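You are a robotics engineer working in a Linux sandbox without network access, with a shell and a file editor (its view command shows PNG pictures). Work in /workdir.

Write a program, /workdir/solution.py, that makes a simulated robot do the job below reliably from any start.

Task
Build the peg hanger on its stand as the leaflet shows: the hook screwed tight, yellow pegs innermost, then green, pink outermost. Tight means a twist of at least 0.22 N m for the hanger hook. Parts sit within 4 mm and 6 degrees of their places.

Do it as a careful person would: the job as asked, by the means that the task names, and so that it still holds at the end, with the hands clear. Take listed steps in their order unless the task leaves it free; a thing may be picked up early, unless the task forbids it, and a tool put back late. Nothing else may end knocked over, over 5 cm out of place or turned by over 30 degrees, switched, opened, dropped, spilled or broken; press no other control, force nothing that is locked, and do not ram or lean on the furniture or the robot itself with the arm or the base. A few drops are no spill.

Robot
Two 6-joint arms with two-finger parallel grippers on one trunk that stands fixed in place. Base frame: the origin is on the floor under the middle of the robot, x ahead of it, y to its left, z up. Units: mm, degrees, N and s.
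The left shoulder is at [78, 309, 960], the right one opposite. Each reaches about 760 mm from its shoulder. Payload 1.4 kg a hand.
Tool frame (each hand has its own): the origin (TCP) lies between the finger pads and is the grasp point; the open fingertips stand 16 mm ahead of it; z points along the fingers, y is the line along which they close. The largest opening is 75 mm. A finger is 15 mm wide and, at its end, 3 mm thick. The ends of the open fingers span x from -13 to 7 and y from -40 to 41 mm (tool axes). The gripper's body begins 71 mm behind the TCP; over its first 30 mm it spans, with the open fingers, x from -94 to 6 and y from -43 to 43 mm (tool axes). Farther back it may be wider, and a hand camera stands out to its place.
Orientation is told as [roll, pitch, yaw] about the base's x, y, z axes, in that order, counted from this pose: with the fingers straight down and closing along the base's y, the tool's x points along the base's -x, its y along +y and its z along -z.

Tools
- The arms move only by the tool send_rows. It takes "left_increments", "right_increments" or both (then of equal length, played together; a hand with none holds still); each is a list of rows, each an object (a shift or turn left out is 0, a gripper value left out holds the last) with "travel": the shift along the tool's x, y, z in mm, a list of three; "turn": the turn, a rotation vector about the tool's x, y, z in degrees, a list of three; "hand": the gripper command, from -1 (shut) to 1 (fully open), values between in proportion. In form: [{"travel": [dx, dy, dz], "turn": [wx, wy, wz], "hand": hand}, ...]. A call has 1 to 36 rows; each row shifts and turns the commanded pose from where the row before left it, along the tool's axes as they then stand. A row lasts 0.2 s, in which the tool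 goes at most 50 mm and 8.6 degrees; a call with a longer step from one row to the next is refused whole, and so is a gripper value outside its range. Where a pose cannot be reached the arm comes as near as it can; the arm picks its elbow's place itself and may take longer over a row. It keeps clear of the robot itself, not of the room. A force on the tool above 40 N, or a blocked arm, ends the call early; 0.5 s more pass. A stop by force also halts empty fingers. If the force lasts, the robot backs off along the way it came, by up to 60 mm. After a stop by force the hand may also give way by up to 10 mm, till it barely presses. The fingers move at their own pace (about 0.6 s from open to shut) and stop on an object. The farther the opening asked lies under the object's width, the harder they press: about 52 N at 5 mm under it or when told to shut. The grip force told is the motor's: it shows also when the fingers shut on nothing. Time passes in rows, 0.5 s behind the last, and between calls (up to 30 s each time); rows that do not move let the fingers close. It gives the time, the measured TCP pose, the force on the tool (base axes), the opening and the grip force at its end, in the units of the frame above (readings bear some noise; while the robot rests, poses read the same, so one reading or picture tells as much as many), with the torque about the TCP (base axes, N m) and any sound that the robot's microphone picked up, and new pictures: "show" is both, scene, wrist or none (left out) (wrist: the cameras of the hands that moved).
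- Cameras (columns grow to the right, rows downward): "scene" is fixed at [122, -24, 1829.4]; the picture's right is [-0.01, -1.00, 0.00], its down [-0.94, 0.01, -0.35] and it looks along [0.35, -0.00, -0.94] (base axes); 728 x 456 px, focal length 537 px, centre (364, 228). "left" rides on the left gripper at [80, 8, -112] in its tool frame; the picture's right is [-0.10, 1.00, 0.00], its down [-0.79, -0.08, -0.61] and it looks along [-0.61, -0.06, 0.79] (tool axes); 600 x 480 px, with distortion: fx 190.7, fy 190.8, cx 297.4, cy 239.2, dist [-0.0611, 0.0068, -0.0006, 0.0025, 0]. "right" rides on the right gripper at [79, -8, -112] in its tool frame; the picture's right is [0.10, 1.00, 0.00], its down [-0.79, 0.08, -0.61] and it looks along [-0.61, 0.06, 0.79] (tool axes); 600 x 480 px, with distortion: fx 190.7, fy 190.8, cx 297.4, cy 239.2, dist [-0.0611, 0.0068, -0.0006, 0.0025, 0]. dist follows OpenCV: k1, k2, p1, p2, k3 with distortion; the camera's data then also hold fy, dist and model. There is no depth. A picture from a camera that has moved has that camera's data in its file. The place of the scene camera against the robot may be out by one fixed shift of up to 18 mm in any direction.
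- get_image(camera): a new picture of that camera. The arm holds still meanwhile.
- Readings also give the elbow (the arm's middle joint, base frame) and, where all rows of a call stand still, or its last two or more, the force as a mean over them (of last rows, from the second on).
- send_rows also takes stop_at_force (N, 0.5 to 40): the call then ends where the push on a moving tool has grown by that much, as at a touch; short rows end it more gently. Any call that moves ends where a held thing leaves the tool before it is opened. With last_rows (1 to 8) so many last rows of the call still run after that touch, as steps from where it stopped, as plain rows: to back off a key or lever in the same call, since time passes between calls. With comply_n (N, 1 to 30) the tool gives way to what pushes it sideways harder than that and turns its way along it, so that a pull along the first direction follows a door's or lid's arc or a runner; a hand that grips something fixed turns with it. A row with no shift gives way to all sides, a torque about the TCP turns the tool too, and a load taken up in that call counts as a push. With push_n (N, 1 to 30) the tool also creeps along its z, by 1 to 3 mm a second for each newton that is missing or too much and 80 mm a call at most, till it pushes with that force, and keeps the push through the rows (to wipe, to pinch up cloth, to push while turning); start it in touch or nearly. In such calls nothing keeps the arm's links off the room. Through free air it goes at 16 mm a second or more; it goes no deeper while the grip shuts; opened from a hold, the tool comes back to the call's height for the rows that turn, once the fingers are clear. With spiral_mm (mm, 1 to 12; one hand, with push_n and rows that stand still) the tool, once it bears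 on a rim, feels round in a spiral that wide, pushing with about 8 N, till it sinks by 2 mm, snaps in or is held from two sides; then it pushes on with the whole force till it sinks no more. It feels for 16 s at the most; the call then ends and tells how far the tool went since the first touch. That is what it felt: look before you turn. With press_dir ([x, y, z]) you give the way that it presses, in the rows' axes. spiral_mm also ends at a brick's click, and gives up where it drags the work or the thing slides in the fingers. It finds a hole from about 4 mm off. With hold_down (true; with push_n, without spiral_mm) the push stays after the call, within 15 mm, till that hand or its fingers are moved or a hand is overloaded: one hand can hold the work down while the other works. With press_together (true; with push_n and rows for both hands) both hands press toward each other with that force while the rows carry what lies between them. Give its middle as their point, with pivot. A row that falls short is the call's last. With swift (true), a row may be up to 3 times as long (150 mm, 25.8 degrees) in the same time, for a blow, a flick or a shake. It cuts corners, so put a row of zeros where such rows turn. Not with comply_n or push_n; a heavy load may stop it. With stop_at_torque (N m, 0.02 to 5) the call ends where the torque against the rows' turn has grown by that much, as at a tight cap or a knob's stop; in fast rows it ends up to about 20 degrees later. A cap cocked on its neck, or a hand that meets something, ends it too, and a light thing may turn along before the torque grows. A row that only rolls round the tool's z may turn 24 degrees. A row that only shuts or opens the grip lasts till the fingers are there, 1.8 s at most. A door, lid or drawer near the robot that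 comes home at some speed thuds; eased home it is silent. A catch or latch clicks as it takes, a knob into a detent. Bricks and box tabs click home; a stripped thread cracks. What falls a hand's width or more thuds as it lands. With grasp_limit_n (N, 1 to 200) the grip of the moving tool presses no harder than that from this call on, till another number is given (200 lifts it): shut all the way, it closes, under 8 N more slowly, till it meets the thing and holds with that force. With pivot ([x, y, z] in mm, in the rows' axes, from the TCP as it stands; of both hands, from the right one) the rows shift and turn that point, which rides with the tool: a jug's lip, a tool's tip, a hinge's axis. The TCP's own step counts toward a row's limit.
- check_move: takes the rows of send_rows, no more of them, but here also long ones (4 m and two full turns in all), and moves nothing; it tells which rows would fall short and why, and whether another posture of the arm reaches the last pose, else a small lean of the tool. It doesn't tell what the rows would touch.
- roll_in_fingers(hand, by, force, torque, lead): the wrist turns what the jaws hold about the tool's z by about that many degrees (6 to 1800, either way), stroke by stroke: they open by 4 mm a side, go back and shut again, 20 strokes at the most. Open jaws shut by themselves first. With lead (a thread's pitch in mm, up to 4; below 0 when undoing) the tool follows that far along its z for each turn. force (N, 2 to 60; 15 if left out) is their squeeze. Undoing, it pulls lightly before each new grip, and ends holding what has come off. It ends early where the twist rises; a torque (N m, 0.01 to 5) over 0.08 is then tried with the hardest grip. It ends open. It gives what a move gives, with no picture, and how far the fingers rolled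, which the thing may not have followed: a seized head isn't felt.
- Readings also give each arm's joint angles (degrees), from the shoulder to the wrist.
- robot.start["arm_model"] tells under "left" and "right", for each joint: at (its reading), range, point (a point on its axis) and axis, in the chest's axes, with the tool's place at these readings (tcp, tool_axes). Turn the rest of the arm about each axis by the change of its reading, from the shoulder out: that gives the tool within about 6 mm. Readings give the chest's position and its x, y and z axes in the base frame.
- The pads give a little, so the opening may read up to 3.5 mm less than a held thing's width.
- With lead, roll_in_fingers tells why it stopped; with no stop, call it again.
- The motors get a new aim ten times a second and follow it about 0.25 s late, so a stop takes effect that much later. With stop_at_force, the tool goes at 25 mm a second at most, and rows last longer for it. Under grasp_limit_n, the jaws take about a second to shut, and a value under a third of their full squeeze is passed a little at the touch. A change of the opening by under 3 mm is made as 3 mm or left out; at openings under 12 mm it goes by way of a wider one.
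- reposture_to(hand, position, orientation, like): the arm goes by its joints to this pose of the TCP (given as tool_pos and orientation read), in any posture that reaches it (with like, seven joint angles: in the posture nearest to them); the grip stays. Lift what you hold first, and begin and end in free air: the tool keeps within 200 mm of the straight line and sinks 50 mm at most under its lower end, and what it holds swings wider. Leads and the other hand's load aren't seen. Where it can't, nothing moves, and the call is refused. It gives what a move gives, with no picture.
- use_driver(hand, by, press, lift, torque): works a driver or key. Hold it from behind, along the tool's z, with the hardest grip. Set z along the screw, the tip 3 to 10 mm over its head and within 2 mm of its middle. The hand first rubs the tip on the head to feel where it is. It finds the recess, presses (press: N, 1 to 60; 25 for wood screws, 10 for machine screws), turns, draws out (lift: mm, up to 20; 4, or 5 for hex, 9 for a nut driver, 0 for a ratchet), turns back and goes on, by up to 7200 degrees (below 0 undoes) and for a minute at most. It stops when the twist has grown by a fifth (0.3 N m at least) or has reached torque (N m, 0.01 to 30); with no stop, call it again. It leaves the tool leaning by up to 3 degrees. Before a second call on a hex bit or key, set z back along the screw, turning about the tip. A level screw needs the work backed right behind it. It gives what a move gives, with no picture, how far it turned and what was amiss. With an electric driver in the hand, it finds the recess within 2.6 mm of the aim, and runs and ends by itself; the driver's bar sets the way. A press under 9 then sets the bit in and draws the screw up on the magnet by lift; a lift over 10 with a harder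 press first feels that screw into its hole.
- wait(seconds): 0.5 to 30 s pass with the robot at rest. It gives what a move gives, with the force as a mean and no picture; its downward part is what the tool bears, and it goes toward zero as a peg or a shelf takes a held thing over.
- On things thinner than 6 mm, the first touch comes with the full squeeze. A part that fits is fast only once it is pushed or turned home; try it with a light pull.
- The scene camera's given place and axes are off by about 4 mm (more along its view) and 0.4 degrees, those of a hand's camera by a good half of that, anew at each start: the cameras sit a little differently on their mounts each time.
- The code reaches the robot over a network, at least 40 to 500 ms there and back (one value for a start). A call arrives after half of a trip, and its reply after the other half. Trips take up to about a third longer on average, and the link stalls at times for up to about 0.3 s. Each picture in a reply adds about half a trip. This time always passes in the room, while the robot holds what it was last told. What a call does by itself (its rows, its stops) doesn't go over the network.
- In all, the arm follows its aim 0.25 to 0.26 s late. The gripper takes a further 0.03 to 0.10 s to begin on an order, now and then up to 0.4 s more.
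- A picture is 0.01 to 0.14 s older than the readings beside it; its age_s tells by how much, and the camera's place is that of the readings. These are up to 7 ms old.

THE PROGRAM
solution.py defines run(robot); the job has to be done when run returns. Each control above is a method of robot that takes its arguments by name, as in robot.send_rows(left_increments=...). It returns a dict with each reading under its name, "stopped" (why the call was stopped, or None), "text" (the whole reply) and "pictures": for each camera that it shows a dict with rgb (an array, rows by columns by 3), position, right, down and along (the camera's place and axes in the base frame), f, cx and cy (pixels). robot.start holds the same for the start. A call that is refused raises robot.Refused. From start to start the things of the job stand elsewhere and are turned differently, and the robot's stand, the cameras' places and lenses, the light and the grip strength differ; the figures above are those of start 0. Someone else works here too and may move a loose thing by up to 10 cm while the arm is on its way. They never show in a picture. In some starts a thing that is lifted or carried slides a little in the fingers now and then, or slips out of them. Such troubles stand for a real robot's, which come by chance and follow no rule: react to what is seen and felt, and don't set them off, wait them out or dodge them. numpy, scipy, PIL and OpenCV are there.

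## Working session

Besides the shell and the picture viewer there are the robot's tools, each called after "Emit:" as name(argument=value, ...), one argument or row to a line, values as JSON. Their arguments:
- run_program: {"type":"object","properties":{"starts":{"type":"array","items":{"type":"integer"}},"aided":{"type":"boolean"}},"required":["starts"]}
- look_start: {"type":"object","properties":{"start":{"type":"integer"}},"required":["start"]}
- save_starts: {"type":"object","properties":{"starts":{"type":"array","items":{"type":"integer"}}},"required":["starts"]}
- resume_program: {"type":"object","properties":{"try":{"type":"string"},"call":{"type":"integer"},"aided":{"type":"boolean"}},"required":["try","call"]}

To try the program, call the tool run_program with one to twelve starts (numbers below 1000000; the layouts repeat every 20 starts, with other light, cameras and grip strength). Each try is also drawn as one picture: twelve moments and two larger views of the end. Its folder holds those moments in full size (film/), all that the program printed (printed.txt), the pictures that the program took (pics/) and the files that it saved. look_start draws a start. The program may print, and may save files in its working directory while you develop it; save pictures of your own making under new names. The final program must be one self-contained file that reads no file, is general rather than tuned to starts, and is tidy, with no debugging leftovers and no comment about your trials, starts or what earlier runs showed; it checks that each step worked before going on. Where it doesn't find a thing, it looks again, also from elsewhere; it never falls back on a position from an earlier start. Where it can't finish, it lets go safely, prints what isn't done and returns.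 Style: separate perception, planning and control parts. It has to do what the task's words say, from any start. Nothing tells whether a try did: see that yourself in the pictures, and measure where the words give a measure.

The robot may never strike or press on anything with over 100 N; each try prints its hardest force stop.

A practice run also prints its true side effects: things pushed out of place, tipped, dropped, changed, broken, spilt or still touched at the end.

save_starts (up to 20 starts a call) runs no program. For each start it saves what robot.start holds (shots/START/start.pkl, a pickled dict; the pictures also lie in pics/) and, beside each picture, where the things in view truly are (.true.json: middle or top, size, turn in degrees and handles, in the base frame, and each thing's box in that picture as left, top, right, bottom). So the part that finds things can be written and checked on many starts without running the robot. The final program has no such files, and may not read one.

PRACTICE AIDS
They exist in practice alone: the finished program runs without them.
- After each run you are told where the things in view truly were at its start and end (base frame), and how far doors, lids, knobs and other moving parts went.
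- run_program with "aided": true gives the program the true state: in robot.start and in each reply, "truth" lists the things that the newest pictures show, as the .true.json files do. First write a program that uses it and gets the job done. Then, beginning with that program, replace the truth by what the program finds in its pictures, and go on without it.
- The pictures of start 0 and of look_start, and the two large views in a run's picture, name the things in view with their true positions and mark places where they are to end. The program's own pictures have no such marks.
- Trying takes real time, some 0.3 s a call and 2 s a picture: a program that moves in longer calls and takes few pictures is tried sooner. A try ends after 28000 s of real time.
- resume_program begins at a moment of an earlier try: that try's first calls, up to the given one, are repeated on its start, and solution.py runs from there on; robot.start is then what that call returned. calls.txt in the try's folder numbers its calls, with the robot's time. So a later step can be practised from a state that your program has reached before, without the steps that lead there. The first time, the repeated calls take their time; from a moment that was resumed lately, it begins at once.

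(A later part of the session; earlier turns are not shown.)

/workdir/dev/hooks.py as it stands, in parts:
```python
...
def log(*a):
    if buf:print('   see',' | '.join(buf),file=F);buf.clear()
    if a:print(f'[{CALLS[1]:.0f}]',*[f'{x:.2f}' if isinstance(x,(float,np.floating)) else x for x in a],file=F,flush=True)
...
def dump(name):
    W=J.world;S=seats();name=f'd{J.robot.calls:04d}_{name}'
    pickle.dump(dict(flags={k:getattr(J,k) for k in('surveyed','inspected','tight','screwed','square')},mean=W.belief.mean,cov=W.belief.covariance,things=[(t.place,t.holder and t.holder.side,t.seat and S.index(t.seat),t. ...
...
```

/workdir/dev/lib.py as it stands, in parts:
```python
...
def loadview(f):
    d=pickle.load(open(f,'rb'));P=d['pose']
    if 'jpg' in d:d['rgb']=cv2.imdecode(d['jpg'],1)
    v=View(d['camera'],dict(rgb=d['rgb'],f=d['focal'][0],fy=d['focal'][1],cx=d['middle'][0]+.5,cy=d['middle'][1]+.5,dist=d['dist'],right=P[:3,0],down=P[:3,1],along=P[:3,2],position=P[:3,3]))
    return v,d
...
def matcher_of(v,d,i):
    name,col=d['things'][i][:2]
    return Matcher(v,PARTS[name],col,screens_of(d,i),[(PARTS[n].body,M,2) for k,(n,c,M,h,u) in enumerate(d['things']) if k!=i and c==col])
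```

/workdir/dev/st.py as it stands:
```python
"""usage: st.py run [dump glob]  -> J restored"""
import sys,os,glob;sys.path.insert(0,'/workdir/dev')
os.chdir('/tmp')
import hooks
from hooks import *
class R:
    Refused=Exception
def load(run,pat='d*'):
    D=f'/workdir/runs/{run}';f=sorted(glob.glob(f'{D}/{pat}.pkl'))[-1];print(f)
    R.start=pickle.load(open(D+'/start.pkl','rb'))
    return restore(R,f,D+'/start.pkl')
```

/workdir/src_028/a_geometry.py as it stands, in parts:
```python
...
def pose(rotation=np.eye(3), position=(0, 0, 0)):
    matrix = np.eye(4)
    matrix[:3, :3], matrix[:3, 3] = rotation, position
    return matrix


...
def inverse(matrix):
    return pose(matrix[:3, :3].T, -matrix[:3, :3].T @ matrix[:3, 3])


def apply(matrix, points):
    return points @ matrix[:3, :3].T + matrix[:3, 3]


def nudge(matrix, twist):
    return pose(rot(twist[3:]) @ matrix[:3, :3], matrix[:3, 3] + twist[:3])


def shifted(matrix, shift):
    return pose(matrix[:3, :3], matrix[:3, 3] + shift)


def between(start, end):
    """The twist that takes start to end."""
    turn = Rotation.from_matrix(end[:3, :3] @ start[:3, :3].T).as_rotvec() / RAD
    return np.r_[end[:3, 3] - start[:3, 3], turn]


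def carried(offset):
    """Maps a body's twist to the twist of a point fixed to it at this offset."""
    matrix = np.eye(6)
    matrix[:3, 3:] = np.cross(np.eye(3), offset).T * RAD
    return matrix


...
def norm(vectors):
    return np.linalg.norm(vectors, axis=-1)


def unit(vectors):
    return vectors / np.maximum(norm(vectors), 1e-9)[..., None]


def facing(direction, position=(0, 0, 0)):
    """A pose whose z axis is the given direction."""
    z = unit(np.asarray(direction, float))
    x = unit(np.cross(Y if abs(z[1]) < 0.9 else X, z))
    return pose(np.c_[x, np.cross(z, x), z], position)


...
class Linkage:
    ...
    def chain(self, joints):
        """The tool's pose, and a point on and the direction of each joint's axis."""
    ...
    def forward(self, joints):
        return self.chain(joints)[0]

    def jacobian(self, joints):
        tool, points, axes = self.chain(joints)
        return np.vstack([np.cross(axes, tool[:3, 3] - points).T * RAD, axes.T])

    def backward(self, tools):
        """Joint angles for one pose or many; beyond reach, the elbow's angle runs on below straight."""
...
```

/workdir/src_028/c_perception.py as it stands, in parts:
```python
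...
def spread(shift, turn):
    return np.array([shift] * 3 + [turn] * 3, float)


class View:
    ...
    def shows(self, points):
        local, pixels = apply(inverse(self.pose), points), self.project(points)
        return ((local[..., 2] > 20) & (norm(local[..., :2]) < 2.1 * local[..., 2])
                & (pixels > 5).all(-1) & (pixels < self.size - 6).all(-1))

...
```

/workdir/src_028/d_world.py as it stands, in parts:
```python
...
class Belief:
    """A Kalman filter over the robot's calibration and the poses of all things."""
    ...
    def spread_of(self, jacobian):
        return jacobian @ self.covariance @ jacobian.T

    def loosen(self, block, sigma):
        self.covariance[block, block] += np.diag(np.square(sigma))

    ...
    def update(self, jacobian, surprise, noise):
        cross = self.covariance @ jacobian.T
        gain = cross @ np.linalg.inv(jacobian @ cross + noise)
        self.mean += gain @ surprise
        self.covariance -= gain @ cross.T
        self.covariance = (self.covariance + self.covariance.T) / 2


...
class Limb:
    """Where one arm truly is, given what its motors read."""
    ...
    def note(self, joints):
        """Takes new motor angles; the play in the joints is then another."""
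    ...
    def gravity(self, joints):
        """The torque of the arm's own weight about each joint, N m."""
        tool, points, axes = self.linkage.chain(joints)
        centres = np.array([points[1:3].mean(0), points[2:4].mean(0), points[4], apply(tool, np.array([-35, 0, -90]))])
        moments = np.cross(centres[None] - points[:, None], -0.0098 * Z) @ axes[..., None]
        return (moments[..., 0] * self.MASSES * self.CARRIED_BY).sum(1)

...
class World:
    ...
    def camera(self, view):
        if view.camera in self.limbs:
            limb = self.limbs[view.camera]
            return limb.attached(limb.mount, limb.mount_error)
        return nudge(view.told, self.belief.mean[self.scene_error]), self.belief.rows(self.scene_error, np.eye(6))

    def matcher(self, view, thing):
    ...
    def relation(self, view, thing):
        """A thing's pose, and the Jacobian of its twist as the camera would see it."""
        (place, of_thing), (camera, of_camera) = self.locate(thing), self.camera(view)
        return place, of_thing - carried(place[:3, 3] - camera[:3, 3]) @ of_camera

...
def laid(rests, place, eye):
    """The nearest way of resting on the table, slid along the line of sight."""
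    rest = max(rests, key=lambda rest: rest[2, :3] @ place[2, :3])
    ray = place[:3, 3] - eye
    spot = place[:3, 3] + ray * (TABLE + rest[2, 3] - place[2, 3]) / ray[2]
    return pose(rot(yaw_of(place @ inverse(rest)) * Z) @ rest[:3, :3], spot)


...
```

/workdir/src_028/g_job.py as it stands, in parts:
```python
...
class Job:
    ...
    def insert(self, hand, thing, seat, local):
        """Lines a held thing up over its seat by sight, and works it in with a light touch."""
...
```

View /workdir/v/a.png

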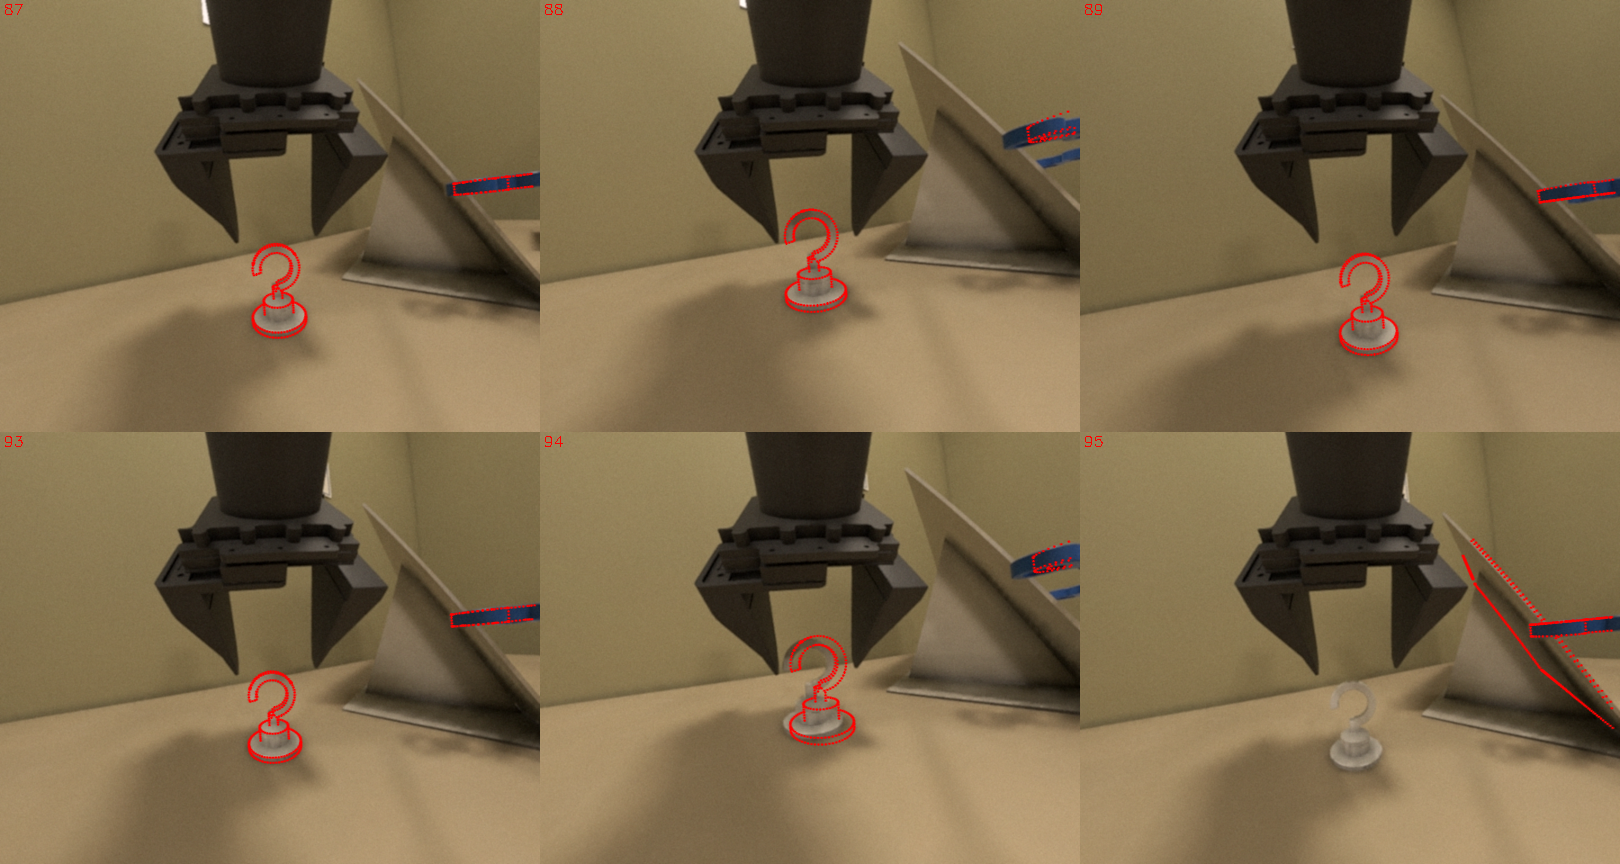

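```bash
cd /workdir/dev && cat > j1.py <<'EOF'
"""per picture: joint play that explains the picture, world fixed"""
import sys;sys.path.insert(0,'/workdir/dev')
from st import *
import copy
run,pat=sys.argv[1:3]
for n in map(int,sys.argv[3:]):
    with open(os.devnull,'w') as f:
        import contextlib
        with contextlib.redirect_stdout(f):J=load(run,pat)
    W=J.world;v,d=loadview(f'/workdir/runs/{run}/v{n:03d}.pkl');v.told=d['told']
    if v.camera=='scene':continue
    L=W.limbs[v.camera];L.note(L.linkage.backward(v.told@inverse(L.mount)));L.opening=d['tools'][v.camera][1]
    W.belief.mean[L.play]=0;W.belief.loosen(L.play,[.6]*6);c0=W.camera(v)[0];out=[]
    for t in [J.hook,J.leaflet,J.stand]+J.arms:
        place,jac=W.relation(v,t)
        if not v.shows(apply(place,t.part.body.core)).any():continue
        m=_m=W.matcher(v,t);e=W.belief.spread_of(jac)
        fits=[f for f in (m.fit(place,2*e+np.diag(spread(.5,.5)**2)) for _ in range(3)) if f]
        if not fits:continue
        fit=max(fits,key=lambda f:f.quality)
        if fit.quality>.45:
            s=between(place,fit.pose)+fit.pull;x=s@np.linalg.solve(e+fit.covariance,s)
            if x<30:W.belief.update(jac,s,fit.covariance)
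            out.append(f'{t.part.name} {fit.quality:.2f} X{x:.0f}')
    print(n,L.joints.round(1),'play',W.belief.mean[L.play],'cam',between(c0,W.camera(v)[0]).round(1),out)
print('offsets',W.belief.mean[L.offsets],'sag',W.belief.mean[L.sag],'grav',L.gravity(L.joints))
EOF
python3 j1.py 028_start67 'd0230*' 87 88 89 90 91 92 93 94 95 97 99 100 101 102 103 104 105; cat ../runs/028_start67/calls.txt | sed -n 228,245p; ls ../runs/028_start67/pics | sed -n 170,182p
```

```text
87 [  2.6  59.9  56.6   6.9  72.5 -17.4] play [0.29 0.04 0.05 0.09 0.41 0.24] cam [-1.  -2.7 -0.6  0.1  0.3  0.2] ['hook 0.59 X8', 'arm 1.00 X7', 'arm 0.96 X11']
88 [  3.5  71.   43.6   8.2  72.7 -16.7] play [ 0.23 -1.27  1.71  1.17 -0.47 -1.05] cam [-6.1  0.1  3.2  0.5  1.1 -1.3] ['hook 0.63 X29', 'arm 0.64 X4', 'arm 0.89 X23']
89 [  1.5  58.5  62.1  -2.2  69.2 -16.1] play [-0.1  -0.36  0.5  -0.12 -0.22 -0.28] cam [-0.9  1.4  0.8  0.1 -0.1 -0.2] ['hook 0.59 X8', 'arm 0.94 X9', 'arm 0.81 X12']
90 [  3.8  58.7  58.8   5.4  74.3 -14.4] play [ 0.24 -0.41  0.36  0.57  0.49 -0.44] cam [-2.2 -0.4  1.8  0.7  0.4 -0.2] ['hook 0.63 X7', 'arm 1.00 X10']
91 [  4.   71.2  44.6   7.6  74.3 -14.4] play [ 0.13 -1.03  1.2   1.37 -0.28 -0.79] cam [-5.9  0.5  3.4  0.4  1.3 -0.8] ['hook 0.61 X25', 'arm 0.78 X3', 'arm 0.83 X37']
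92 [  2.2  58.2  63.2  -3.9  71.6 -14. ] play [-0.06 -0.14  0.37 -0.28 -0.19 -0.14] cam [-0.4  0.9 -0.5 -0.  -0.1 -0.2] ['hook 0.53 X4', 'arm 0.81 X14', 'arm 0.83 X13']
93 [  3.5  59.3  58.4   6.   75.1 -14. ] play [ 0.2  -0.21  0.36 -0.01  0.47  0.29] cam [-1.5 -1.6  0.1  0.1  0.2  0.4] ['hook 0.58 X2', 'arm 0.80 X7', 'arm 0.79 X17']
94 [  4.   71.   43.8   8.1  74.3 -14.2] play [0. 0. 0. 0. 0. 0.] cam [0. 0. 0. 0. 0. 0.] ['hook 0.55 X31']
95 [  3.1  58.9  57.6   7.1  73.8 -14.8] play [ 0.16 -0.35  0.36  0.32  0.2  -0.33] cam [-1.6 -0.3  1.4  0.4  0.2 -0.2] ['hook 0.57 X6', 'arm 0.99 X6']
97 [  2.2  60.2  55.1   8.5  71.7 -17.3] play [-0.05 -0.25  0.32  0.37 -0.29 -0.69] cam [-1.3  1.7  0.5  0.3  0.2 -0.6] ['hook 0.54 X7', 'arm 1.00 X5']
99 [  2.2  60.4  54.5   9.3  71.4 -17.7] play [ 0.01 -0.2   0.38  0.34 -0.48 -0.72] cam [-1.4  1.  -0.3  0.2  0.3 -0.8] ['hook 0.55 X7', 'arm 1.00 X6']
100 [  3.4  58.9  56.5   6.9  76.4 -12.9] play [-0.11 -0.37  0.44  0.29 -0.41 -0.46] cam [-1.5  1.7  1.   0.1  0.2 -0.5] ['hook 0.67 X4', 'arm 0.87 X13']
101 [  4.1  70.3  45.9   6.1  75.2 -13. ] play [ 0.28 -1.12  1.33  1.21  0.04 -1.28] cam [-5.3  0.8  3.7  1.   1.  -1.1] ['hook 0.53 X17', 'arm 0.78 X23']
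102 [  3.3  58.7  58.5   5.1  74.9 -13.5] play [ 0.04 -0.3   0.34  0.32 -0.04 -0.35] cam [-1.5  0.6  0.9  0.3  0.2 -0.3] ['hook 0.60 X3', 'arm 1.00 X9']
103 [  4.   70.2  44.8   6.8  75.  -13.6] play [ 0.19 -1.13  1.42  1.14 -0.28 -1.36] cam [-5.3  1.5  3.3  0.9  0.9 -1.3] ['hook 0.61 X22', 'arm 0.81 X29']
104 [  3.7  74.6  38.6   8.8  74.8 -13.8] play [0. 0. 0. 0. 0. 0.] cam [0. 0. 0. 0. 0. 0.] []
105 [  1.8  60.6  59.9  -2.1  71.  -14.3] play [ 0.01 -0.26  0.39  0.06 -0.12 -0.17] cam [-1.2  0.3  0.4  0.1  0.1 -0.2] ['hook 0.58 X3', 'arm 0.74 X6', 'arm 0.65 X10']
offsets [-1.92  2.24 -2.17  8.25 -1.21  0.64] sag [ 0.   -0.05  0.23  0.33  0.67  1.49] grav [ 0.   12.1   5.56  1.3   0.08  0.  ]
228 565.6 s get_image
229 570.7 s send_rows
230 570.8 s get_image
231 576.0 s send_rows
232 576.1 s get_image
233 581.1 s send_rows
234 581.1 s get_image
235 583.1 s send_rows
236 586.5 s send_rows
237 589.4 s send_rows
238 589.5 s get_image
239 591.4 s send_rows
240 593.0 s send_rows
241 595.9 s send_rows
242 596.0 s get_image
243 600.9 s send_rows
244 601.0 s get_image
245 602.9 s send_rows
257_left.png
263_right.json
263_right.png
265_right.json
265_right.png
269_left.json
269_left.png
271_left.json
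271_left.png
274_left.json
274_left.png
276_left.json
276_left.png
```

```bash
cd /workdir/dev && cat > j2.py <<'EOF'
import sys;sys.path.insert(0,'/workdir/dev')
from st import *
import contextlib
for D in sorted(glob.glob('/workdir/runs/02[678]_*')):
    with contextlib.redirect_stdout(None):J=load(os.path.basename(D))
    W=J.world;m=W.belief.mean
    print(os.path.basename(D)[4:],*[f'{m[L.offsets].round(1)} {m[L.sag][1:4].round(2)} {m[L.footing][:5].round(1)} |' for L in W.limbs.values()])
EOF
python3 j2.py; cat ba.py | head -70; sed -n 25,62p ../runs/028_start67/log.txt | cut -c1-330
```

```text
start46 [ 0.3  0.7 -0.4 -0.1  2.2  1.6] [0.03 0.06 0.47] [-1.5  1.1  2.4 -0.2 -0.7] | [ 0.8 -0.1 -0.  -0.9  0.8  1.2] [0.06 0.01 0.25] [-1.4  0.2 -0.8  0.  -0.9] |
start47 [-2.2  1.7 -1.   7.8 -1.6  0.5] [-0.03  0.09  0.39] [10.4  1.1  2.9  0.4 -0.1] | [ 1.   0.9 -0.  -0.6 -0.6  2.7] [ 0.04 -0.    0.18] [-10.1  -5.2   1.9   0.3  -1.1] |
start48 [ 0.7  0.3 -0.3 -0.1  0.8  5.4] [0.04 0.05 0.4 ] [ 3.3  3.3  0.5 -0.1 -0.7] | [-0.1 -0.1 -0.3 -0.1  0.2  7.5] [0.09 0.01 0.12] [-3.  -4.9  0.1  0.1 -0.5] |
start49 [ 0.5  0.5 -0.1 -0.6  0.1 -0. ] [0.04 0.05 0.5 ] [-0.6 -0.1  0.9  0.  -1.1] | [-0.4  0.3 -0.5  2.  -0.8 -1.4] [0.04 0.01 0.37] [ 2.8 -1.1 -2.1  0.  -0.8] |
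start50 [-0.6  0.9 -0.5  2.  -1.9 -1.7] [0.04 0.06 0.38] [ 4.5  0.8  0.4 -0.  -1. ] | [ 1.   0.3 -0.  -1.8  1.3 -4.2] [0.06 0.03 0.21] [-8.6 -0.5 -0.4  0.1 -1.2] |
start51 [ 0.7  0.3 -0.1  0.2  2.1 -1.7] [0.04 0.04 0.34] [ 1.7 -0.7  2.9 -0.1 -0.4] | [ 0.6  0.3  0.2 -0.6  2.   4.6] [0.07 0.02 0.25] [-0.9 -0.4  1.3  0.2 -1.2] |
start52 [ 0.7  0.2  0.  -0.3  1.  -2.2] [0.06 0.04 0.19] [-6.2 -1.3  3.2 -0.1 -0.8] | [ 0.3 -0.2  0.2  2.6  1.7  0.3] [0.04 0.01 0.37] [ 2.2 -0.3 -1.8  0.3 -0.5] |
start57 [ 0.3  1.8 -1.3  2.8 -0.4 -0.2] [-0.01  0.09  0.36] [-0.5 -0.7  1.3 -0.  -0.9] | [ 0.1  0.5  0.6  2.   1.1 -3.4] [0.05 0.   0.18] [ 1.   2.8 -2.9  0.1 -1.3] |
start53 [-0.1  0.9 -1.2  4.6 -1.3 -1.2] [0.04 0.07 0.52] [-0.2 -0.5 -0.4 -0.  -0.9] | [-0.5 -0.2  1.3  4.5  0.4 -2. ] [0.07 0.   0.62] [ 5.1  2.2  4.4 -0.3 -1.2] |
start54 [0.9 0.6 0.1 0.7 2.1 0.1] [0.04 0.02 0.37] [ 3.1  0.3  1.  -0.3 -1.1] | [ 0.4  0.2  0.1  0.9  1.2 -0.2] [0.06 0.   0.22] [ 0.5  2.8 -1.5  0.2 -0.9] |
start55 [ 0.2  1.1 -0.5  2.8  0.3 -1. ] [0.01 0.06 0.5 ] [ 5.8 -1.   1.6 -0.2 -0.6] | [ 0.5 -0.3 -0.4 -0.2  0.8 -0.4] [0.06 0.04 0.21] [-8.7 -1.8 -1.1  0.1 -0.4] |
start56 [-0.8 -0.1  0.1  1.4 -1.8  0.4] [0.05 0.04 0.33] [-1.6  0.1 -0.3  0.1 -0.6] | [ 0.2 -1.1  0.4  1.3  0.  -4. ] [ 0.1  -0.07  0.7 ] [ 1.2  1.   1.5 -0.1 -0.2] |
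start58 [ 0.3  1.3 -0.7 -3.6 -1.2  1. ] [0.02 0.1  0.38] [-13.4   3.8   2.7   0.1  -1.3] | [-1.2 -0.   0.7  3.2 -1.4  3.6] [0.06 0.03 0.24] [11.2 -3.9 -0.9 -0.1 -0.9] |
start59 [ 0.6  0.8 -0.1 -1.3  0.8 -0.3] [0.04 0.02 0.33] [ 0.5  0.3  1.8 -0.1 -1.1] | [-0.5  0.4 -0.  -0.6 -0.8  1.4] [ 0.06 -0.01  0.22] [-2.  -0.6 -0.3 -0.  -1.3] |
start61 [ 0.4  1.4 -1.   2.5  1.3 -2.4] [0.01 0.09 0.39] [ 4.7  1.   4.7 -0.3 -0.3] | [ 0.3  0.2  0.1 -1.9 -0.3 -0.3] [0.05 0.05 0.22] [-8.8 -1.7  1.1  0.3 -0.9] |
start62 [-0.2  1.1 -0.5  1.7 -0.8 -2.4] [0.02 0.1  0.24] [ 3.9 -1.4  2.5 -0.1 -0.7] | [ 0.4 -0.3 -0.3  0.4  1.2 -1.1] [0.06 0.02 0.32] [-3.3  1.6 -2.1  0.1 -0.8] |
start63 [ 1.4  0.3 -1.4 -4.3  1.3  2.3] [0.03 0.12 0.27] [-5.2  4.4  4.4 -0.2 -0.1] | [-0.7  0.4  0.1 -2.4 -0.6  3.1] [0.05 0.03 0.3 ] [ 1.5 -4.9 -0.2  0.2 -1.2] |
start64 [ 0.2  0.9 -0.1 -2.4 -0.2  2.2] [0.04 0.03 0.31] [ 2.3  3.6  3.4 -0.1 -1.1] | [ 0.5 -0.1  0.2 -4.3  1.1  1.6] [0.07 0.04 0.3 ] [-7.5 -2.2  0.2  0.4 -1.1] |
start65 [-0.4  1.  -0.5  4.1 -0.7  0.5] [0.02 0.11 0.26] [ 5.5 -0.5  2.   0.2 -0.7] | [-0.3  0.5  0.4  0.  -2.2 -2.8] [ 0.06 -0.03  0.26] [-7.8 -3.3  0.5  0.  -1. ] |
start77 [ 0.3  0.9 -0.4  2.9 -0.4 -0. ] [0.02 0.03 0.41] [ 3.4 -0.6  1.3  0.  -0.7] | [ 0.  -0.1 -0.   2.7  1.2 -3. ] [ 0.08 -0.01  0.18] [-1.   1.4 -4.4  0.2 -0.9] |
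start53 [ 0.7  0.2 -0.5  4.  -1.  -1. ] [0.05 0.09 0.32] [ 1.8  2.  -0.6  0.  -0.5] | [-0.2  0.   0.4  5.2  0.6 -1.9] [0.06 0.04 0.43] [ 3.5  0.2 -5.5 -0.1 -1.2] |
start58 [ 0.6  1.  -0.4 -3.9 -1.2  0.8] [0.03 0.1  0.38] [-11.3   4.5   3.5   0.1  -1.3] | [-1.3  0.3  0.3  3.6 -1.4  3.7] [0.06 0.   0.31] [ 9.2 -4.6 -3.9 -0.1 -1.4] |
start66 [ 1.1  0.7 -0.2  0.   2.3  1.9] [ 0.03 -0.01  0.44] [ 2.3 -0.6  4.4 -0.  -0.4] | [ 0.   0.1  0.  -0.9  0.9  1. ] [ 0.06 -0.03  0.24] [-5.4  0.   1.3  0.  -0.6] |
start67 [-1.6  2.2 -1.9  8.4 -1.4  0.7] [-0.04  0.23  0.4 ] [10.1  2.4 -0.8  0.3 -0.3] | [ 0.8 -0.6  0.3 -0.5 -0.7  2.4] [0.06 0.03 0.26] [-9.9 -2.8  0.1 -0.  -0.4] |
start68 [ 0.4  0.2 -0.3  0.   0.8  5.2] [0.04 0.07 0.3 ] [ 2.3  5.   0.1 -0.1 -0.8] | [ 0.1  0.3 -0.7 -0.1  0.   7.3] [0.07 0.   0.21] [-3.3 -4.6  0.   0.1 -0.5] |
start69 [ 0.5  1.  -0.1 -0.6  0.  -0.4] [0.03 0.04 0.41] [-1.5  0.6  2.5  0.  -1.1] | [-0.5  0.3 -0.4  1.9 -0.9 -1.4] [0.04 0.03 0.3 ] [ 1.5 -0.1 -2.2  0.1 -0.8] |
start70 [-0.5  1.5 -1.   1.9 -1.9 -1.8] [0.02 0.09 0.36] [ 4.6 -0.1  4.8 -0.  -0.6] | [ 0.9  0.5 -0.2 -1.6  1.3 -4.4] [0.05 0.   0.17] [-7.  -0.6  1.4  0.  -0.8] |
start71 [ 0.4  0.1  0.2 -0.4  2.4 -1.6] [0.04 0.07 0.49] [ 1.3 -1.4  2.6 -0.  -0.5] | [ 0.8 -0.   0.7 -0.9  1.9  4.7] [0.06 0.02 0.11] [ 0.2  2.4  3.8 -0.  -0.7] |
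start72 [ 1.2  0.9 -0.3 -0.4  1.2 -2.3] [0.04 0.   0.38] [-0.9 -0.2  3.6 -0.1 -0.8] | [-0.1 -0.4  0.2  2.5  1.8  0.5] [0.06 0.02 0.48] [ 4.9  1.9 -1.7  0.2 -0.5] |
start73 [ 0.4  0.7 -0.5  3.9 -1.1 -0.6] [0.04 0.07 0.28] [ 0.8  2.7  0.1 -0.1 -0.7] | [ 0.1  0.5  0.4  5.   0.7 -1.8] [0.06 0.05 0.53] [ 5.   0.9 -5.2 -0.  -1.6] |
start74 [ 1.   0.8 -0.1  0.9  2.1  0.4] [0.03 0.01 0.3 ] [-0.8 -1.5  2.9 -0.2 -0.7] | [ 0.3  0.3 -0.   0.9  1.2 -0.3] [0.04 0.03 0.17] [-2.9  1.   1.   0.1 -0.4] |
start75 [ 0.2  1.3 -0.6  3.2  0.4 -1. ] [0.01 0.04 0.32] [ 7.4 -0.   2.8 -0.2 -0.7] | [ 0.4 -0.3 -0.2 -0.4  0.7 -0.2] [0.06 0.   0.16] [-5.3 -1.1  0.4  0.2 -0.3] |
import sys,pickle;sys.path.insert(0,'dev')
from models import *
np.set_printoptions(suppress=True,linewidth=200,precision=2)
def ba(C,D,X,freeD,freeX,reaches,scene=scene0,verbose=True):
    names=[('D',k) for k in freeD]+[('X',k) for k in freeX];G=len(names)
    for reach in reaches:
        S=shapes(D);O=scene(S,X);var=[]
        for w,k in names:
            D2,X2=dict(D),dict(X);(D2 if w=='D' else X2)[k]+=.01
            var.append(scene(shapes(D2,S) if w=='D' else S,X2))
        H=np.eye(G)*.02;g=np.zeros(G);keep=[];allr=[]
        for c in C:
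            Js=[];rs=[];ws=[];eye=c.pose[:3,3]
            for k in O:
                i,P,uv,n,_=visible(c,O,k,c.mask)
                if len(i)<5:continue
                off,st=seek(c,uv,n,reach);M=O[k][1];W=xf(M,P);Q=xf(inv(c.pose),W)
                dq=np.stack([((c.pix(Q+.01*e)-uv)*n).sum(1)/.01 for e in np.eye(3)],1);dw=dq@c.pose[:3,:3].T
                J=np.zeros((len(i),G+6));J[:,G:G+3]=-dq;J[:,G+3:]=np.cross(dq,Q)
                for j,V in enumerate(var):
                    s2,M2=V[k]
                    if np.array_equal(M2,M) and (s2 is O[k][0] or (np.array_equal(s2.P,O[k][0].P) and all(a.z0==b.z0 for a,b in zip(s2.prisms,O[k][0].prisms)))):continue
                    J[:,j]=((xf(M2,s2.edges(xf(inv(M2),eye))[0][i])-W)*dw).sum(1)/.01
                w=np.minimum(st/15,1)*np.minimum(1,(150/Q[:,2]*c.f[0]/190)**2)/(1+(off/(.25*reach))**2)
                Js.append(J);rs.append(off);ws.append(w)
            J=np.vstack(Js);r=np.concatenate(rs);w=np.concatenate(ws);h=(J*w[:,None]).T@J;b=J.T@(w*r)
            h[G:,G:]+=np.diag([.01]*3+[100]*3);Hi=np.linalg.inv(h[G:,G:])
            H+=h[:G,:G]-h[:G,G:]@Hi@h[G:,:G];g+=b[:G]-h[:G,G:]@Hi@b[G:];keep.append((Hi,h[G:,:G],b[G:]));c.fit=np.mean((np.abs(r)<.7)&(w>0));c.info=h[G:,G:];allr.append(r[w>0])
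        x=np.linalg.solve(H,g) if G else g
        for (w,k),v in zip(names,x):(D if w=='D' else X)[k]+=v
        for c,(Hi,h,b) in zip(C,keep):c.pose=c.pose@expm(Hi@(b-h@x))
        if verbose:print(reach,np.median(np.abs(np.concatenate(allr))).round(3),np.array([c.fit for c in C])[:30])
if __name__=='__main__':
    L=pickle.load(open('runs/003_start0/log.pkl','rb'))
    D=dict(D0);X=dict(X0);X.update(kx=655,ky=232,kyaw=-50,sx=520)
    D.update(rack_y=204,rack_x=160)
    S=shapes(D);O=scene0(S,X)
    C=[Cam(p) for d in L[1:] if d['pictures'] for p in d['pictures'].values()]
    for c in C:
        c.mask=hand_mask(c.rgb) if c.w==600 else None;print(coarse_cam(c,O,c.mask).round(2),end=' ')
    ba(C,D,X,[],['sx','sy','syaw','kx','ky','kyaw'],[4,4,3])
    ba(C,D,X,[k for k in D if k not in('hub_w','peg_r','arm_x0')],['sx','sy','syaw','kx','ky','kyaw','hx','hy','hyaw','ayaw'],[4,4,3,3,3,2,2,2,2])
    print({k:round(float(v),2) for k,v in D.items()},{k:round(float(v),2) for k,v in X.items()})
    O=scene0(shapes(D),X)
    pickle.dump((D,X,[c.pose for c in C]),open('dev/ba0.pkl','wb'))
    tile([draw(C[i],O,C[i].mask,2,(150,150,500,410)) for i in(2,4,7,9,14,17)],2,'v/a.png')
[0] JUDGE green peg [ 0.25 -0.06  0.01] 0.16 True
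[12]   miss left [-0.98 -0.42  0.72 -0.    0.    0.1 ] [0. 0. 0.] [-55.   5.  95.  80.  90.   0.]
[17]   miss right [-0.11  0.35  1.19 -0.16 -0.11 -0.  ] [0. 0. 0.] [-55.   5.  95.  80.  90.   0.]
   see #2
[23]   miss right [ 0.25  0.66  0.1  -0.15  0.19  0.01] [-0.  0.  0.] [ 11.28 -12.34 123.85  33.4   96.47   9.28]
   see #3 | stand 0.88/1.0/114 19.0 X1 | leaflet 0.96/0.7/153 9.5 X7 | rack 0.83/0.9/312 4.1 X7 | peg 0.75/0.7/69 1.0 X1 | peg 0.78/0.6/62 0.6 X0 | peg 0.83/0.2/19 0.3 X0 | peg 0.79/0.2/18 0.9 X2 | peg 0.80/0.7/72 0.4 X1 | peg 0.92/0.3/22 0.2 X1 | peg - | peg 0.82/0.2/18 0.8 X1 | peg 0.78/0.6/63 0.4 X1 | peg 0.87/0.2/18 0.2 X1 |
[28]   miss right [ 2.4  -1.73  3.25 -0.01 -0.44 -0.21] [0.05 0.13 0.02] [ -9.78  18.69  95.99  49.51  65.38 -58.33]
   see #4 | stand 0.88/0.5/36 7.5 X2 | leaflet 0.95/0.5/143 2.8 X2 | rack 0.76/1.0/449 1.1 X2 | peg 0.68/0.4/57 1.1 X2 | peg 0.86/0.4/34 0.3 X1 | peg 0.82/0.3/40 0.5 X7 | peg - | peg 0.84/0.3/34 0.8 X2 | peg 0.94/0.3/27 0.2 X2 | peg - | peg 0.79/0.3/21 0.2 X0 | peg 0.86/0.3/29 0.3 X1 | peg 0.80/0.2/27 0.5 X3 | peg - | peg 0.76/0
[33]   miss right [ 0.99  0.05  1.46  0.12 -0.26  0.18] [0.03 0.04 0.03] [ 32.31   5.28 122.28  14.09 101.87  11.15]
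   see #5 | stand 0.91/0.9/116 3.4 X4 | leaflet 0.95/0.5/127 1.6 X1 | rack 0.84/0.7/348 1.4 X2 | arm 0.73/1.0/80 1.5 X1 | arm 0.72/1.0/93 1.3 X1 | arm 0.72/1.0/72 1.1 X2 | arm 0.72/1.0/117 1.0 X1 | peg 0.76/0.4/72 0.5 X1 | peg 0.73/0.8/116 0.6 X1 | peg 0.65/0.3/42 0.5 X2 | peg 0.72/0.3/31 0.5 X1 | peg 0.74/0.7/118 0.7 X2 | peg 0
[42]   miss right [-0.11  0.55  1.99 -0.22 -0.03  0.  ] [-0.04  0.11  0.38] [-55.   5.  95.  80.  90.   0.]
[47]   miss left [-0.35 -0.66  1.6  -0.09 -0.31 -0.08] [-0. -0.  0.] [ 11.28 -12.36 123.87  33.4   96.47   9.28]
   see #6 | stand 0.88/1.0/113 50.0 X12 | leaflet 0.93/0.6/100 10.8 X14 | hub 0.61/1.0/52 3.3 X4 | arm 0.77/1.0/155 5.3 X8 | arm 0.80/1.0/182 2.4 X5 | arm 0.66/1.0/134 2.9 X5 | arm 0.81/1.0/217 1.9 X4
[52]   miss left [-1.59  0.69 -0.09  0.09 -0.02  0.11] [-0.09 -0.17  0.4 ] [ -7.98  10.04 101.13  44.02  64.9  -56.02]
   see #7 | stand 0.88/0.7/53 20.1 X15 | leaflet 0.97/0.7/108 2.4 X9 | hub 0.76/1.0/57 3.4 X7 | hook 0.75/1.0/89 6.6 X2863 | arm 0.91/1.0/216 3.7 X11 | arm 0.90/1.0/263 1.1 X5 | arm 0.82/1.0/179 1.4 X2 | arm 0.91/0.8/253 1.0 X2
[58]   miss left [-1.   -0.68 -0.19  0.19 -0.04 -0.15] [-0.02 -0.03  0.07] [ 35.51   1.81 124.42   6.73 103.12  13.71]
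   see #8 | stand 0.82/1.0/130 7.9 X7 | leaflet 0.97/0.7/143 2.3 X7 | rack 0.71/0.8/245 2.2 X2 | hub 0.58/1.0/68 0.6 X1 | hook 0.62/0.8/68 3.2 X2 | arm 0.85/1.0/270 3.0 X5 | arm 0.85/0.7/287 3.2 X6 | arm 0.75/1.0/209 0.5 X1 | peg 0.67/0.3/22 0.4 X1 | peg 0.43/0.7/52 0.9 X2 | peg 0.71/0.2/17 0.2 X0 | peg 0.55/0.3/19 0.6 X1 | peg 
[63]   miss left [-1.16 -0.3  -1.92  0.28  0.25 -0.08] [-0.07 -0.05 -0.01] [36.87 39.61 77.28 20.05 99.51 11.85]
   see #9 | stand 0.79/1.0/263 2.5 X7
[63] STAND [520.38   9.07 739.64] -44.99
[67]   miss left [ 0.88 -0.19  4.91 -0.27 -0.25 -0.15] [-0.65 -0.2  -0.99] [ 32.56  40.93  75.11  22.62  77.25 -20.82]
   see #10 | stand 0.88/1.0/259 2.2 X3
[67] STAND [520.18   8.54 739.62] -44.43
[67] DUMP d0023_put_the_hub_on_the_stand_1 call 23 real 63 cpu 13
[67] PLAN white hub left -1.55 52 [649.23 203.81 739.98] [520.39   8.58 825.12] True [ 0.46 -0.45 -0.77]
[75]   miss left [ 1.22 -1.61  4.75 -0.08 -0.51 -0.02] [-0.   -0.    0.02] [ 19.83  59.96  54.3   32.9  124.05  50.27]
   see #11 | hub 0.50/1.0/128 6.2 X12 | hook 0.72/0.8/99 7.3 X9 | arm 0.77/0.8/316 4.2 X15
[75] SETBACK the white hub is not where it was
[75] DUMP d0025_put_the_hub_on_the_stand_2 call 25 real 67 cpu 14
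[80] FIND ['white hub']
[89]   miss left [ 0.32  0.68  0.62  0.38 -0.15  0.1 ] [-0.16 -0.07  0.12] [-55.   5.  95.  80.  90.   0.]
   see #12
[89] FOUND white hub [652.03 204.59 740.02] [-0. -0.  1.] -50.58 
[89] PLAN white hub left -1.58 52 [652.03 204.59 740.02] [522.47   8.66 825.2 ] True [ 0.46 -0.45 -0.77]
[99]   miss left [-0.41 -0.64 -0.53  0.27 -0.2  -0.14] [ 0.55 -0.73  2.16] [ 19.49  60.35  53.26  32.96 123.57  49.49]
   see #13 | hub 0.77/1.0/130 2.9 X3 | hook 0.78/0.8/95 1.1 X1 | arm 0.76/0.8/321 1.3 X6
[99] pick [ 15.83  13.03 -53.48   0.32  -0.53  -0.64] [ 0.52  0.26 -0.26  0.09 -0.13 -0.6 ]
[104]   miss left [ 0.73 -1.89  0.39 -0.   -0.09 -0.13] [ 0.31 -0.83  1.59] [ 17.71  67.3   50.96  26.82 122.66  46.98]
```

```bash
cd /workdir/dev && cat > k1.py <<'EOF'
"""collect fits of static things for calibration-model tests"""
import sys;sys.path.insert(0,'/workdir/dev')
from st import *
for run in sys.argv[1:]:
    D=f'/workdir/runs/{run}';obs=[];first={}
    for f in sorted(glob.glob(D+'/v*.pkl')):
        v,d=loadview(f)
        if v.camera=='scene':continue
        for i,(name,col,M,h,u) in enumerate(d['things']):
            if h or name in('peg','rails'):continue
            if name in('hub','hook','arm') and M[2,3]>790:continue
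            if name=='arm' and M[2,3]<770:continue
            if not v.shows(apply(M,PARTS[name].body.core)).any() or norm(M[:3,3]-v.pose[:3,3])>500+PARTS[name].body.radius:continue
            m=matcher_of(v,d,i);cov=np.diag(spread(3 if name in('hook','leaflet') else 1.5,1)**2)
            fit=m.fit(M,cov)
            if not fit or fit.quality<(.5 if name=='hook' else .68) or fit.evidence<50:continue
            key=next((k for k,P in first.items() if k[0]==name and (name in('stand','rack','leaflet') or norm(P[:3,3]-M[:3,3])<20 and norm(between(P,M)[3:])<10)),None)
            if key is None:key=(name,len(first));first[key]=M
            obs.append(dict(n=int(f[-7:-4]),side=v.camera,told=d['told'],cam=v.pose,key=key,pose=fit.pose,pull=fit.pull,cov=fit.covariance,q=fit.quality))
    pickle.dump((obs,first),open(f'/workdir/dev/obs_{run}.pkl','wb'));print(run,len(obs),collections.Counter((o['side'],o['key']) for o in obs))
EOF
(python3 k1.py 028_start67 026_start47 028_start73 > /tmp/a.txt 2>&1 & python3 k1.py 028_start58 028_start68 027_start63 > /tmp/b.txt 2>&1; wait); cut -c1-420 /tmp/a.txt /tmp/b.txt
```

```text
028_start67 285 Counter({('left', ('hook', 8)): 48, ('left', ('stand', 2)): 43, ('left', ('leaflet', 0)): 40, ('left', ('rack', 1)): 37, ('left', ('arm', 5)): 25, ('left', ('arm', 6)): 21, ('right', ('stand', 2)): 14, ('right', ('leaflet', 0)): 13, ('left', ('arm', 4)): 12, ('left', ('arm', 3)): 11, ('right', ('arm', 6)): 7, ('right', ('rack', 1)): 5, ('left', ('hub', 7)): 2, ('left', ('hub', 10)): 2, ('right', ('arm
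026_start47 760 Counter({('left', ('leaflet', 0)): 140, ('left', ('rack', 1)): 121, ('right', ('leaflet', 0)): 115, ('left', ('stand', 2)): 115, ('right', ('stand', 2)): 78, ('right', ('rack', 1)): 66, ('left', ('hook', 8)): 53, ('left', ('arm', 3)): 23, ('left', ('arm', 5)): 18, ('left', ('arm', 4)): 10, ('left', ('arm', 6)): 10, ('left', ('hub', 7)): 7, ('right', ('arm', 3)): 4})
028_start73 670 Counter({('left', ('leaflet', 0)): 118, ('right', ('leaflet', 0)): 117, ('right', ('stand', 2)): 90, ('left', ('stand', 2)): 84, ('left', ('rack', 1)): 82, ('right', ('rack', 1)): 79, ('left', ('arm', 4)): 15, ('right', ('arm', 4)): 14, ('left', ('arm', 3)): 14, ('right', ('hook', 7)): 13, ('left', ('hook', 7)): 10, ('left', ('arm', 6)): 10, ('left', ('arm', 5)): 9, ('left', ('hub', 8)): 7, ('left', (
028_start58 714 Counter({('right', ('leaflet', 0)): 130, ('left', ('leaflet', 0)): 115, ('right', ('stand', 2)): 113, ('left', ('rack', 1)): 97, ('left', ('stand', 2)): 81, ('right', ('rack', 1)): 78, ('left', ('arm', 6)): 27, ('left', ('hook', 8)): 25, ('left', ('arm', 5)): 18, ('left', ('arm', 4)): 10, ('left', ('arm', 3)): 6, ('left', ('hub', 7)): 5, ('right', ('arm', 6)): 3, ('right', ('hook', 8)): 3, ('right', (
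028_start68 697 Counter({('left', ('leaflet', 0)): 126, ('right', ('leaflet', 0)): 115, ('left', ('rack', 1)): 97, ('right', ('stand', 2)): 94, ('left', ('stand', 2)): 90, ('right', ('rack', 1)): 79, ('left', ('hook', 7)): 28, ('left', ('arm', 6)): 20, ('left', ('arm', 5)): 14, ('left', ('arm', 4)): 10, ('left', ('arm', 3)): 6, ('left', ('hub', 8)): 6, ('right', ('hook', 7)): 6, ('right', ('arm', 6)): 3, ('right', ('
027_start63 740 Counter({('right', ('leaflet', 0)): 134, ('left', ('leaflet', 0)): 124, ('right', ('stand', 2)): 112, ('left', ('rack', 1)): 102, ('left', ('stand', 2)): 88, ('right', ('rack', 1)): 80, ('left', ('hook', 8)): 23, ('left', ('arm', 6)): 22, ('left', ('arm', 4)): 15, ('left', ('arm', 5)): 10, ('left', ('hub', 7)): 6, ('left', ('arm', 3)): 6, ('right', ('arm', 6)): 5, ('right', ('hook', 9)): 4, ('left', (
```

```bash
cd /workdir/dev && cat > k2.py <<'EOF'
"""compare calibration models by bundle adjustment (one side at a time)"""
import sys;sys.path.insert(0,'/workdir/dev')
from st import *
PRI=dict(off=[3]*6,sag=[.001,.05,.08,.25,.5,.8],foot=[4,4,4,.8,.8,.001],mount=[1.5]*3+[.3]*3,tool=[4]*3+[4]*3,rot=[4]*3,scale=[.03]*6,links=[3]*4,sin=[1]*12,tilt=[.5]*12)
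def solve(run,side,model,pri=PRI,verbose=False):
    obs,first=pickle.load(open(f'/workdir/dev/obs_{run}.pkl','rb'))
    start=pickle.load(open(f'/workdir/runs/{run}/start.pkl','rb'));L=Limb(side,start,Belief());K=L.linkage
    obs=[o for o in obs if o['side']==side];keys=[k for k in first if sum(o['key']==k for o in obs)>2];obs=[o for o in obs if o['key'] in keys]
    views=sorted({o['n'] for o in obs});byv={n:[o for o in obs if o['n']==n] for n in views}
    # thin out near-identical postures
    Q={n:K.backward(byv[n][0]['told']@inverse(L.mount)) for n in views};keep=[]
    for n in views:
        if sum(np.abs(Q[n]-Q[m]).max()<3 for m in keep)<2:keep.append(n)
    views=keep;G={n:L.gravity(Q[n]) for n in views}
    sl={};i=0
    for k in model:sl[k]=slice(i,i+len(pri[k]));i+=len(pri[k])
    NP=i;sig=np.r_[np.concatenate([pri[k] for k in model]),np.concatenate([[30,30,.7,.4,.4,30] if k[0]!='leaflet' else [30,30,3,2,2,30] for k in keys])]
    x=np.zeros(len(sig));x0=x.copy();x0[sl['sag']]=[0,.02,.06,.28,.68,1.5];x=x0.copy()
    base={k:laid([{'arm':ON_RAILS}.get(k[0],PARTS[k[0]].rests[0])],first[k],first[k][:3,3]+Z*1000) for k in keys}
    def cam(x,n):
        g=lambda k,m=6:x[sl[k]] if k in sl else np.zeros(m)
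        q=Q[n];a=q+g('off')+g('sag')*G[n]+g('scale')*(q-[15,45,70,30,90,0])
        if 'sin' in sl:s=g('sin');a=a+s[:6]*np.sin(q*RAD)+s[6:]*np.cos(q*RAD)
        T,P,A=K.chain(a)
        if 'links' in sl:T=shifted(T,g('links')@np.array([unit(P[2]-P[1]),unit(P[3]-P[2]),unit(P[4]-P[3]),A[1]]))
        if 'tilt' in sl:
            for j in range(6):
                F=facing(A[j],P[j]) if abs(A[j][1])<.9 else pose(np.c_[np.cross(A[j],unit(np.cross(np.cross(A[j],Z),A[j]))),unit(np.cross(np.cross(A[j],Z),A[j])),A[j]],P[j])
        foot=pose(position=K.base)
        return nudge(foot,g('foot'))@inverse(foot)@T@nudge(np.eye(4),g('tool')+np.r_[0,0,0,g('rot',3)])@nudge(L.mount,g('mount'))
    def pred(x,n):
        C=cam(x,n);return np.concatenate([between(nudge(o['pose'],o['pull']*0),o['cam']@inverse(C)@nudge(base[o['key']],x[NP+6*keys.index(o['key']):][:6]))-o['pull'] for o in byv[n]])
    from scipy.linalg import block_diag
    Wt={}
    for n in views:
        T=K.forward(Q[n]);Jp=np.vstack([carried(o['pose'][:3,3]-T[:3,3])@K.jacobian(Q[n])*Limb.PLAY for o in byv[n]])
        Wt[n]=np.linalg.inv(np.linalg.cholesky(block_diag(*[o['cov'] for o in byv[n]])+Jp@Jp.T))
    for it in range(5):
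        H=np.diag(1/sig**2);b=-(x-x0)/sig**2;chi=[];cost=0
        for n in views:
            r=pred(x,n);idx=list(range(NP))+[NP+6*keys.index(o['key'])+j for o in byv[n] for j in range(6)];idx=sorted(set(idx))
            Jm=np.zeros((len(r),len(x)))
            if it in(0,1,3):
                for j in idx:y=x.copy();y[j]+=1e-3;Jm[:,j]=(pred(y,n)-r)/1e-3
                byv[n][0]['J']=Jm
            Jm=Wt[n]@byv[n][0]['J'];r=Wt[n]@r;c=r@r/len(r);w=1/(1+c/3) if it else 1
            H+=w*Jm.T@Jm;b-=w*Jm.T@r;chi.append(c);cost+=len(r)*3*np.log(1+c/3)
        x=x+np.linalg.solve(H,b)
    ev=cost+(((x-x0)/sig)**2).sum()+np.linalg.slogdet(H*sig*sig[:,None])[1]
    print(run,side,'+'.join(model),f'n={len(views)} chi {np.mean(chi):.2f} med {np.median(chi):.2f} ev {ev:.0f}',*[f'{k}{x[sl[k]].round(2 if k in("sag","scale") else 1)}' for k in model if k!='mount'],'stand',(base[[k for k in keys if k[0]=='stand'][0]][:3,3]+x[NP+6*[k[0] for k in keys].index('stand'):][:3]).round(),flush=True)
    return x,sl,np.sqrt(np.diag(np.linalg.inv(H)))
if __name__=='__main__':
    A=['off','sag','foot','mount']
    for extra in sys.argv[3:]:solve(sys.argv[1],sys.argv[2],A+[e for e in extra.split('+') if e!='-'])
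EOF
export OMP_NUM_THREADS=1; (timeout 560 python3 k2.py 026_start47 left - tool scale links > /tmp/a.txt 2>&1 & timeout 560 python3 k2.py 028_start67 left - tool scale links sin > /tmp/b.txt 2>&1; wait); cat /tmp/a.txt /tmp/b.txt
```

```text
026_start47 left off+sag+foot+mount n=112 chi 3.39 med 1.02 ev 3177 off[-1.2  1.3 -1.2  7.9 -1.4  0.6] sag[ 0.   -0.01  0.13  0.42  0.84  1.8 ] foot[ 2.1 -0.6  0.1  0.5 -0.4  0. ] stand [510.  -2. 740.]
026_start47 left off+sag+foot+mount+tool n=112 chi 3.39 med 1.03 ev 3182 off[-1.2  1.4 -1.3  7.9 -1.4 -0. ] sag[ 0.   -0.01  0.14  0.44  0.88  1.76] foot[ 2.1 -0.5  0.6  0.5 -0.4  0. ] tool[ 1.6  1.1  3.3  0.3 -0.3 -0.8] stand [510.  -2. 740.]
026_start47 left off+sag+foot+mount+scale n=112 chi 3.26 med 0.82 ev 3061 off[-1.1  1.8 -0.4  7.8 -1.4  0.6] sag[ 0.   -0.06 -0.    0.36 -0.14  1.44] foot[ 2.1 -0.6 -0.   0.5 -0.3  0. ] scale[-0.01 -0.01 -0.01 -0.01 -0.01 -0.  ] stand [510.  -1. 740.]
026_start47 left off+sag+foot+mount+links n=112 chi 3.05 med 0.72 ev 2882 off[-0.8  1.4 -1.2  8.2 -1.4  0.7] sag[ 0.    0.01 -0.02  0.45  1.14  1.83] foot[ 2.9 -0.9 -0.7  0.5 -0.3  0. ] links[-5.8 -3.2 -3.4  3.7] stand [505.   2. 740.]
028_start67 left off+sag+foot+mount n=68 chi 1.74 med 0.54 ev 1272 off[-2.   1.7 -1.7  8.2 -1.3  0.5] sag[ 0.   -0.03  0.2   0.23  0.72  1.34] foot[ 2.7 -0.4 -1.8  0.3 -0.4  0. ] stand [513.   6. 740.]
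028_start67 left off+sag+foot+mount+tool n=68 chi 1.74 med 0.54 ev 1284 off[-2.   1.7 -1.7  8.2 -1.3 -0.3] sag[ 0.   -0.03  0.2   0.25  0.76  1.33] foot[ 2.7 -0.4 -1.6  0.3 -0.4  0. ] tool[-0.8  2.2  2.2 -0.2 -0.  -1.1] stand [513.   6. 740.]
028_start67 left off+sag+foot+mount+scale n=68 chi 1.59 med 0.49 ev 1221 off[-1.9  1.4  0.1  7.9 -1.2  0.5] sag[ 0.   -0.05  0.01  0.2   0.5   1.45] foot[ 2.9 -0.4 -2.9  0.4 -0.2  0. ] scale[-0.01 -0.01 -0.01 -0.01 -0.    0.  ] stand [512.   7. 740.]
028_start67 left off+sag+foot+mount+links n=68 chi 1.33 med 0.45 ev 1139 off[-2.   0.9 -0.5  7.9 -1.3  0.5] sag[0.   0.02 0.04 0.25 0.78 1.32] foot[ 3.5 -0.6 -1.   0.4 -0.1  0. ] links[-5.6 -2.1 -1.9 -0.3] stand [509.   9. 740.]
028_start67 left off+sag+foot+mount+sin n=68 chi 1.54 med 0.47 ev 1214 off[-1.4  1.6  0.2  7.2 -0.8  0.5] sag[ 0.   -0.04  0.05  0.05  0.54  1.49] foot[ 2.9 -0.5 -2.5  0.4 -0.3  0. ] sin[-0.6 -0.6 -0.6 -0.  -0.5  0.1 -0.5  0.3  0.9  1.1  0.4 -0. ] stand [513.   7. 740.]
```

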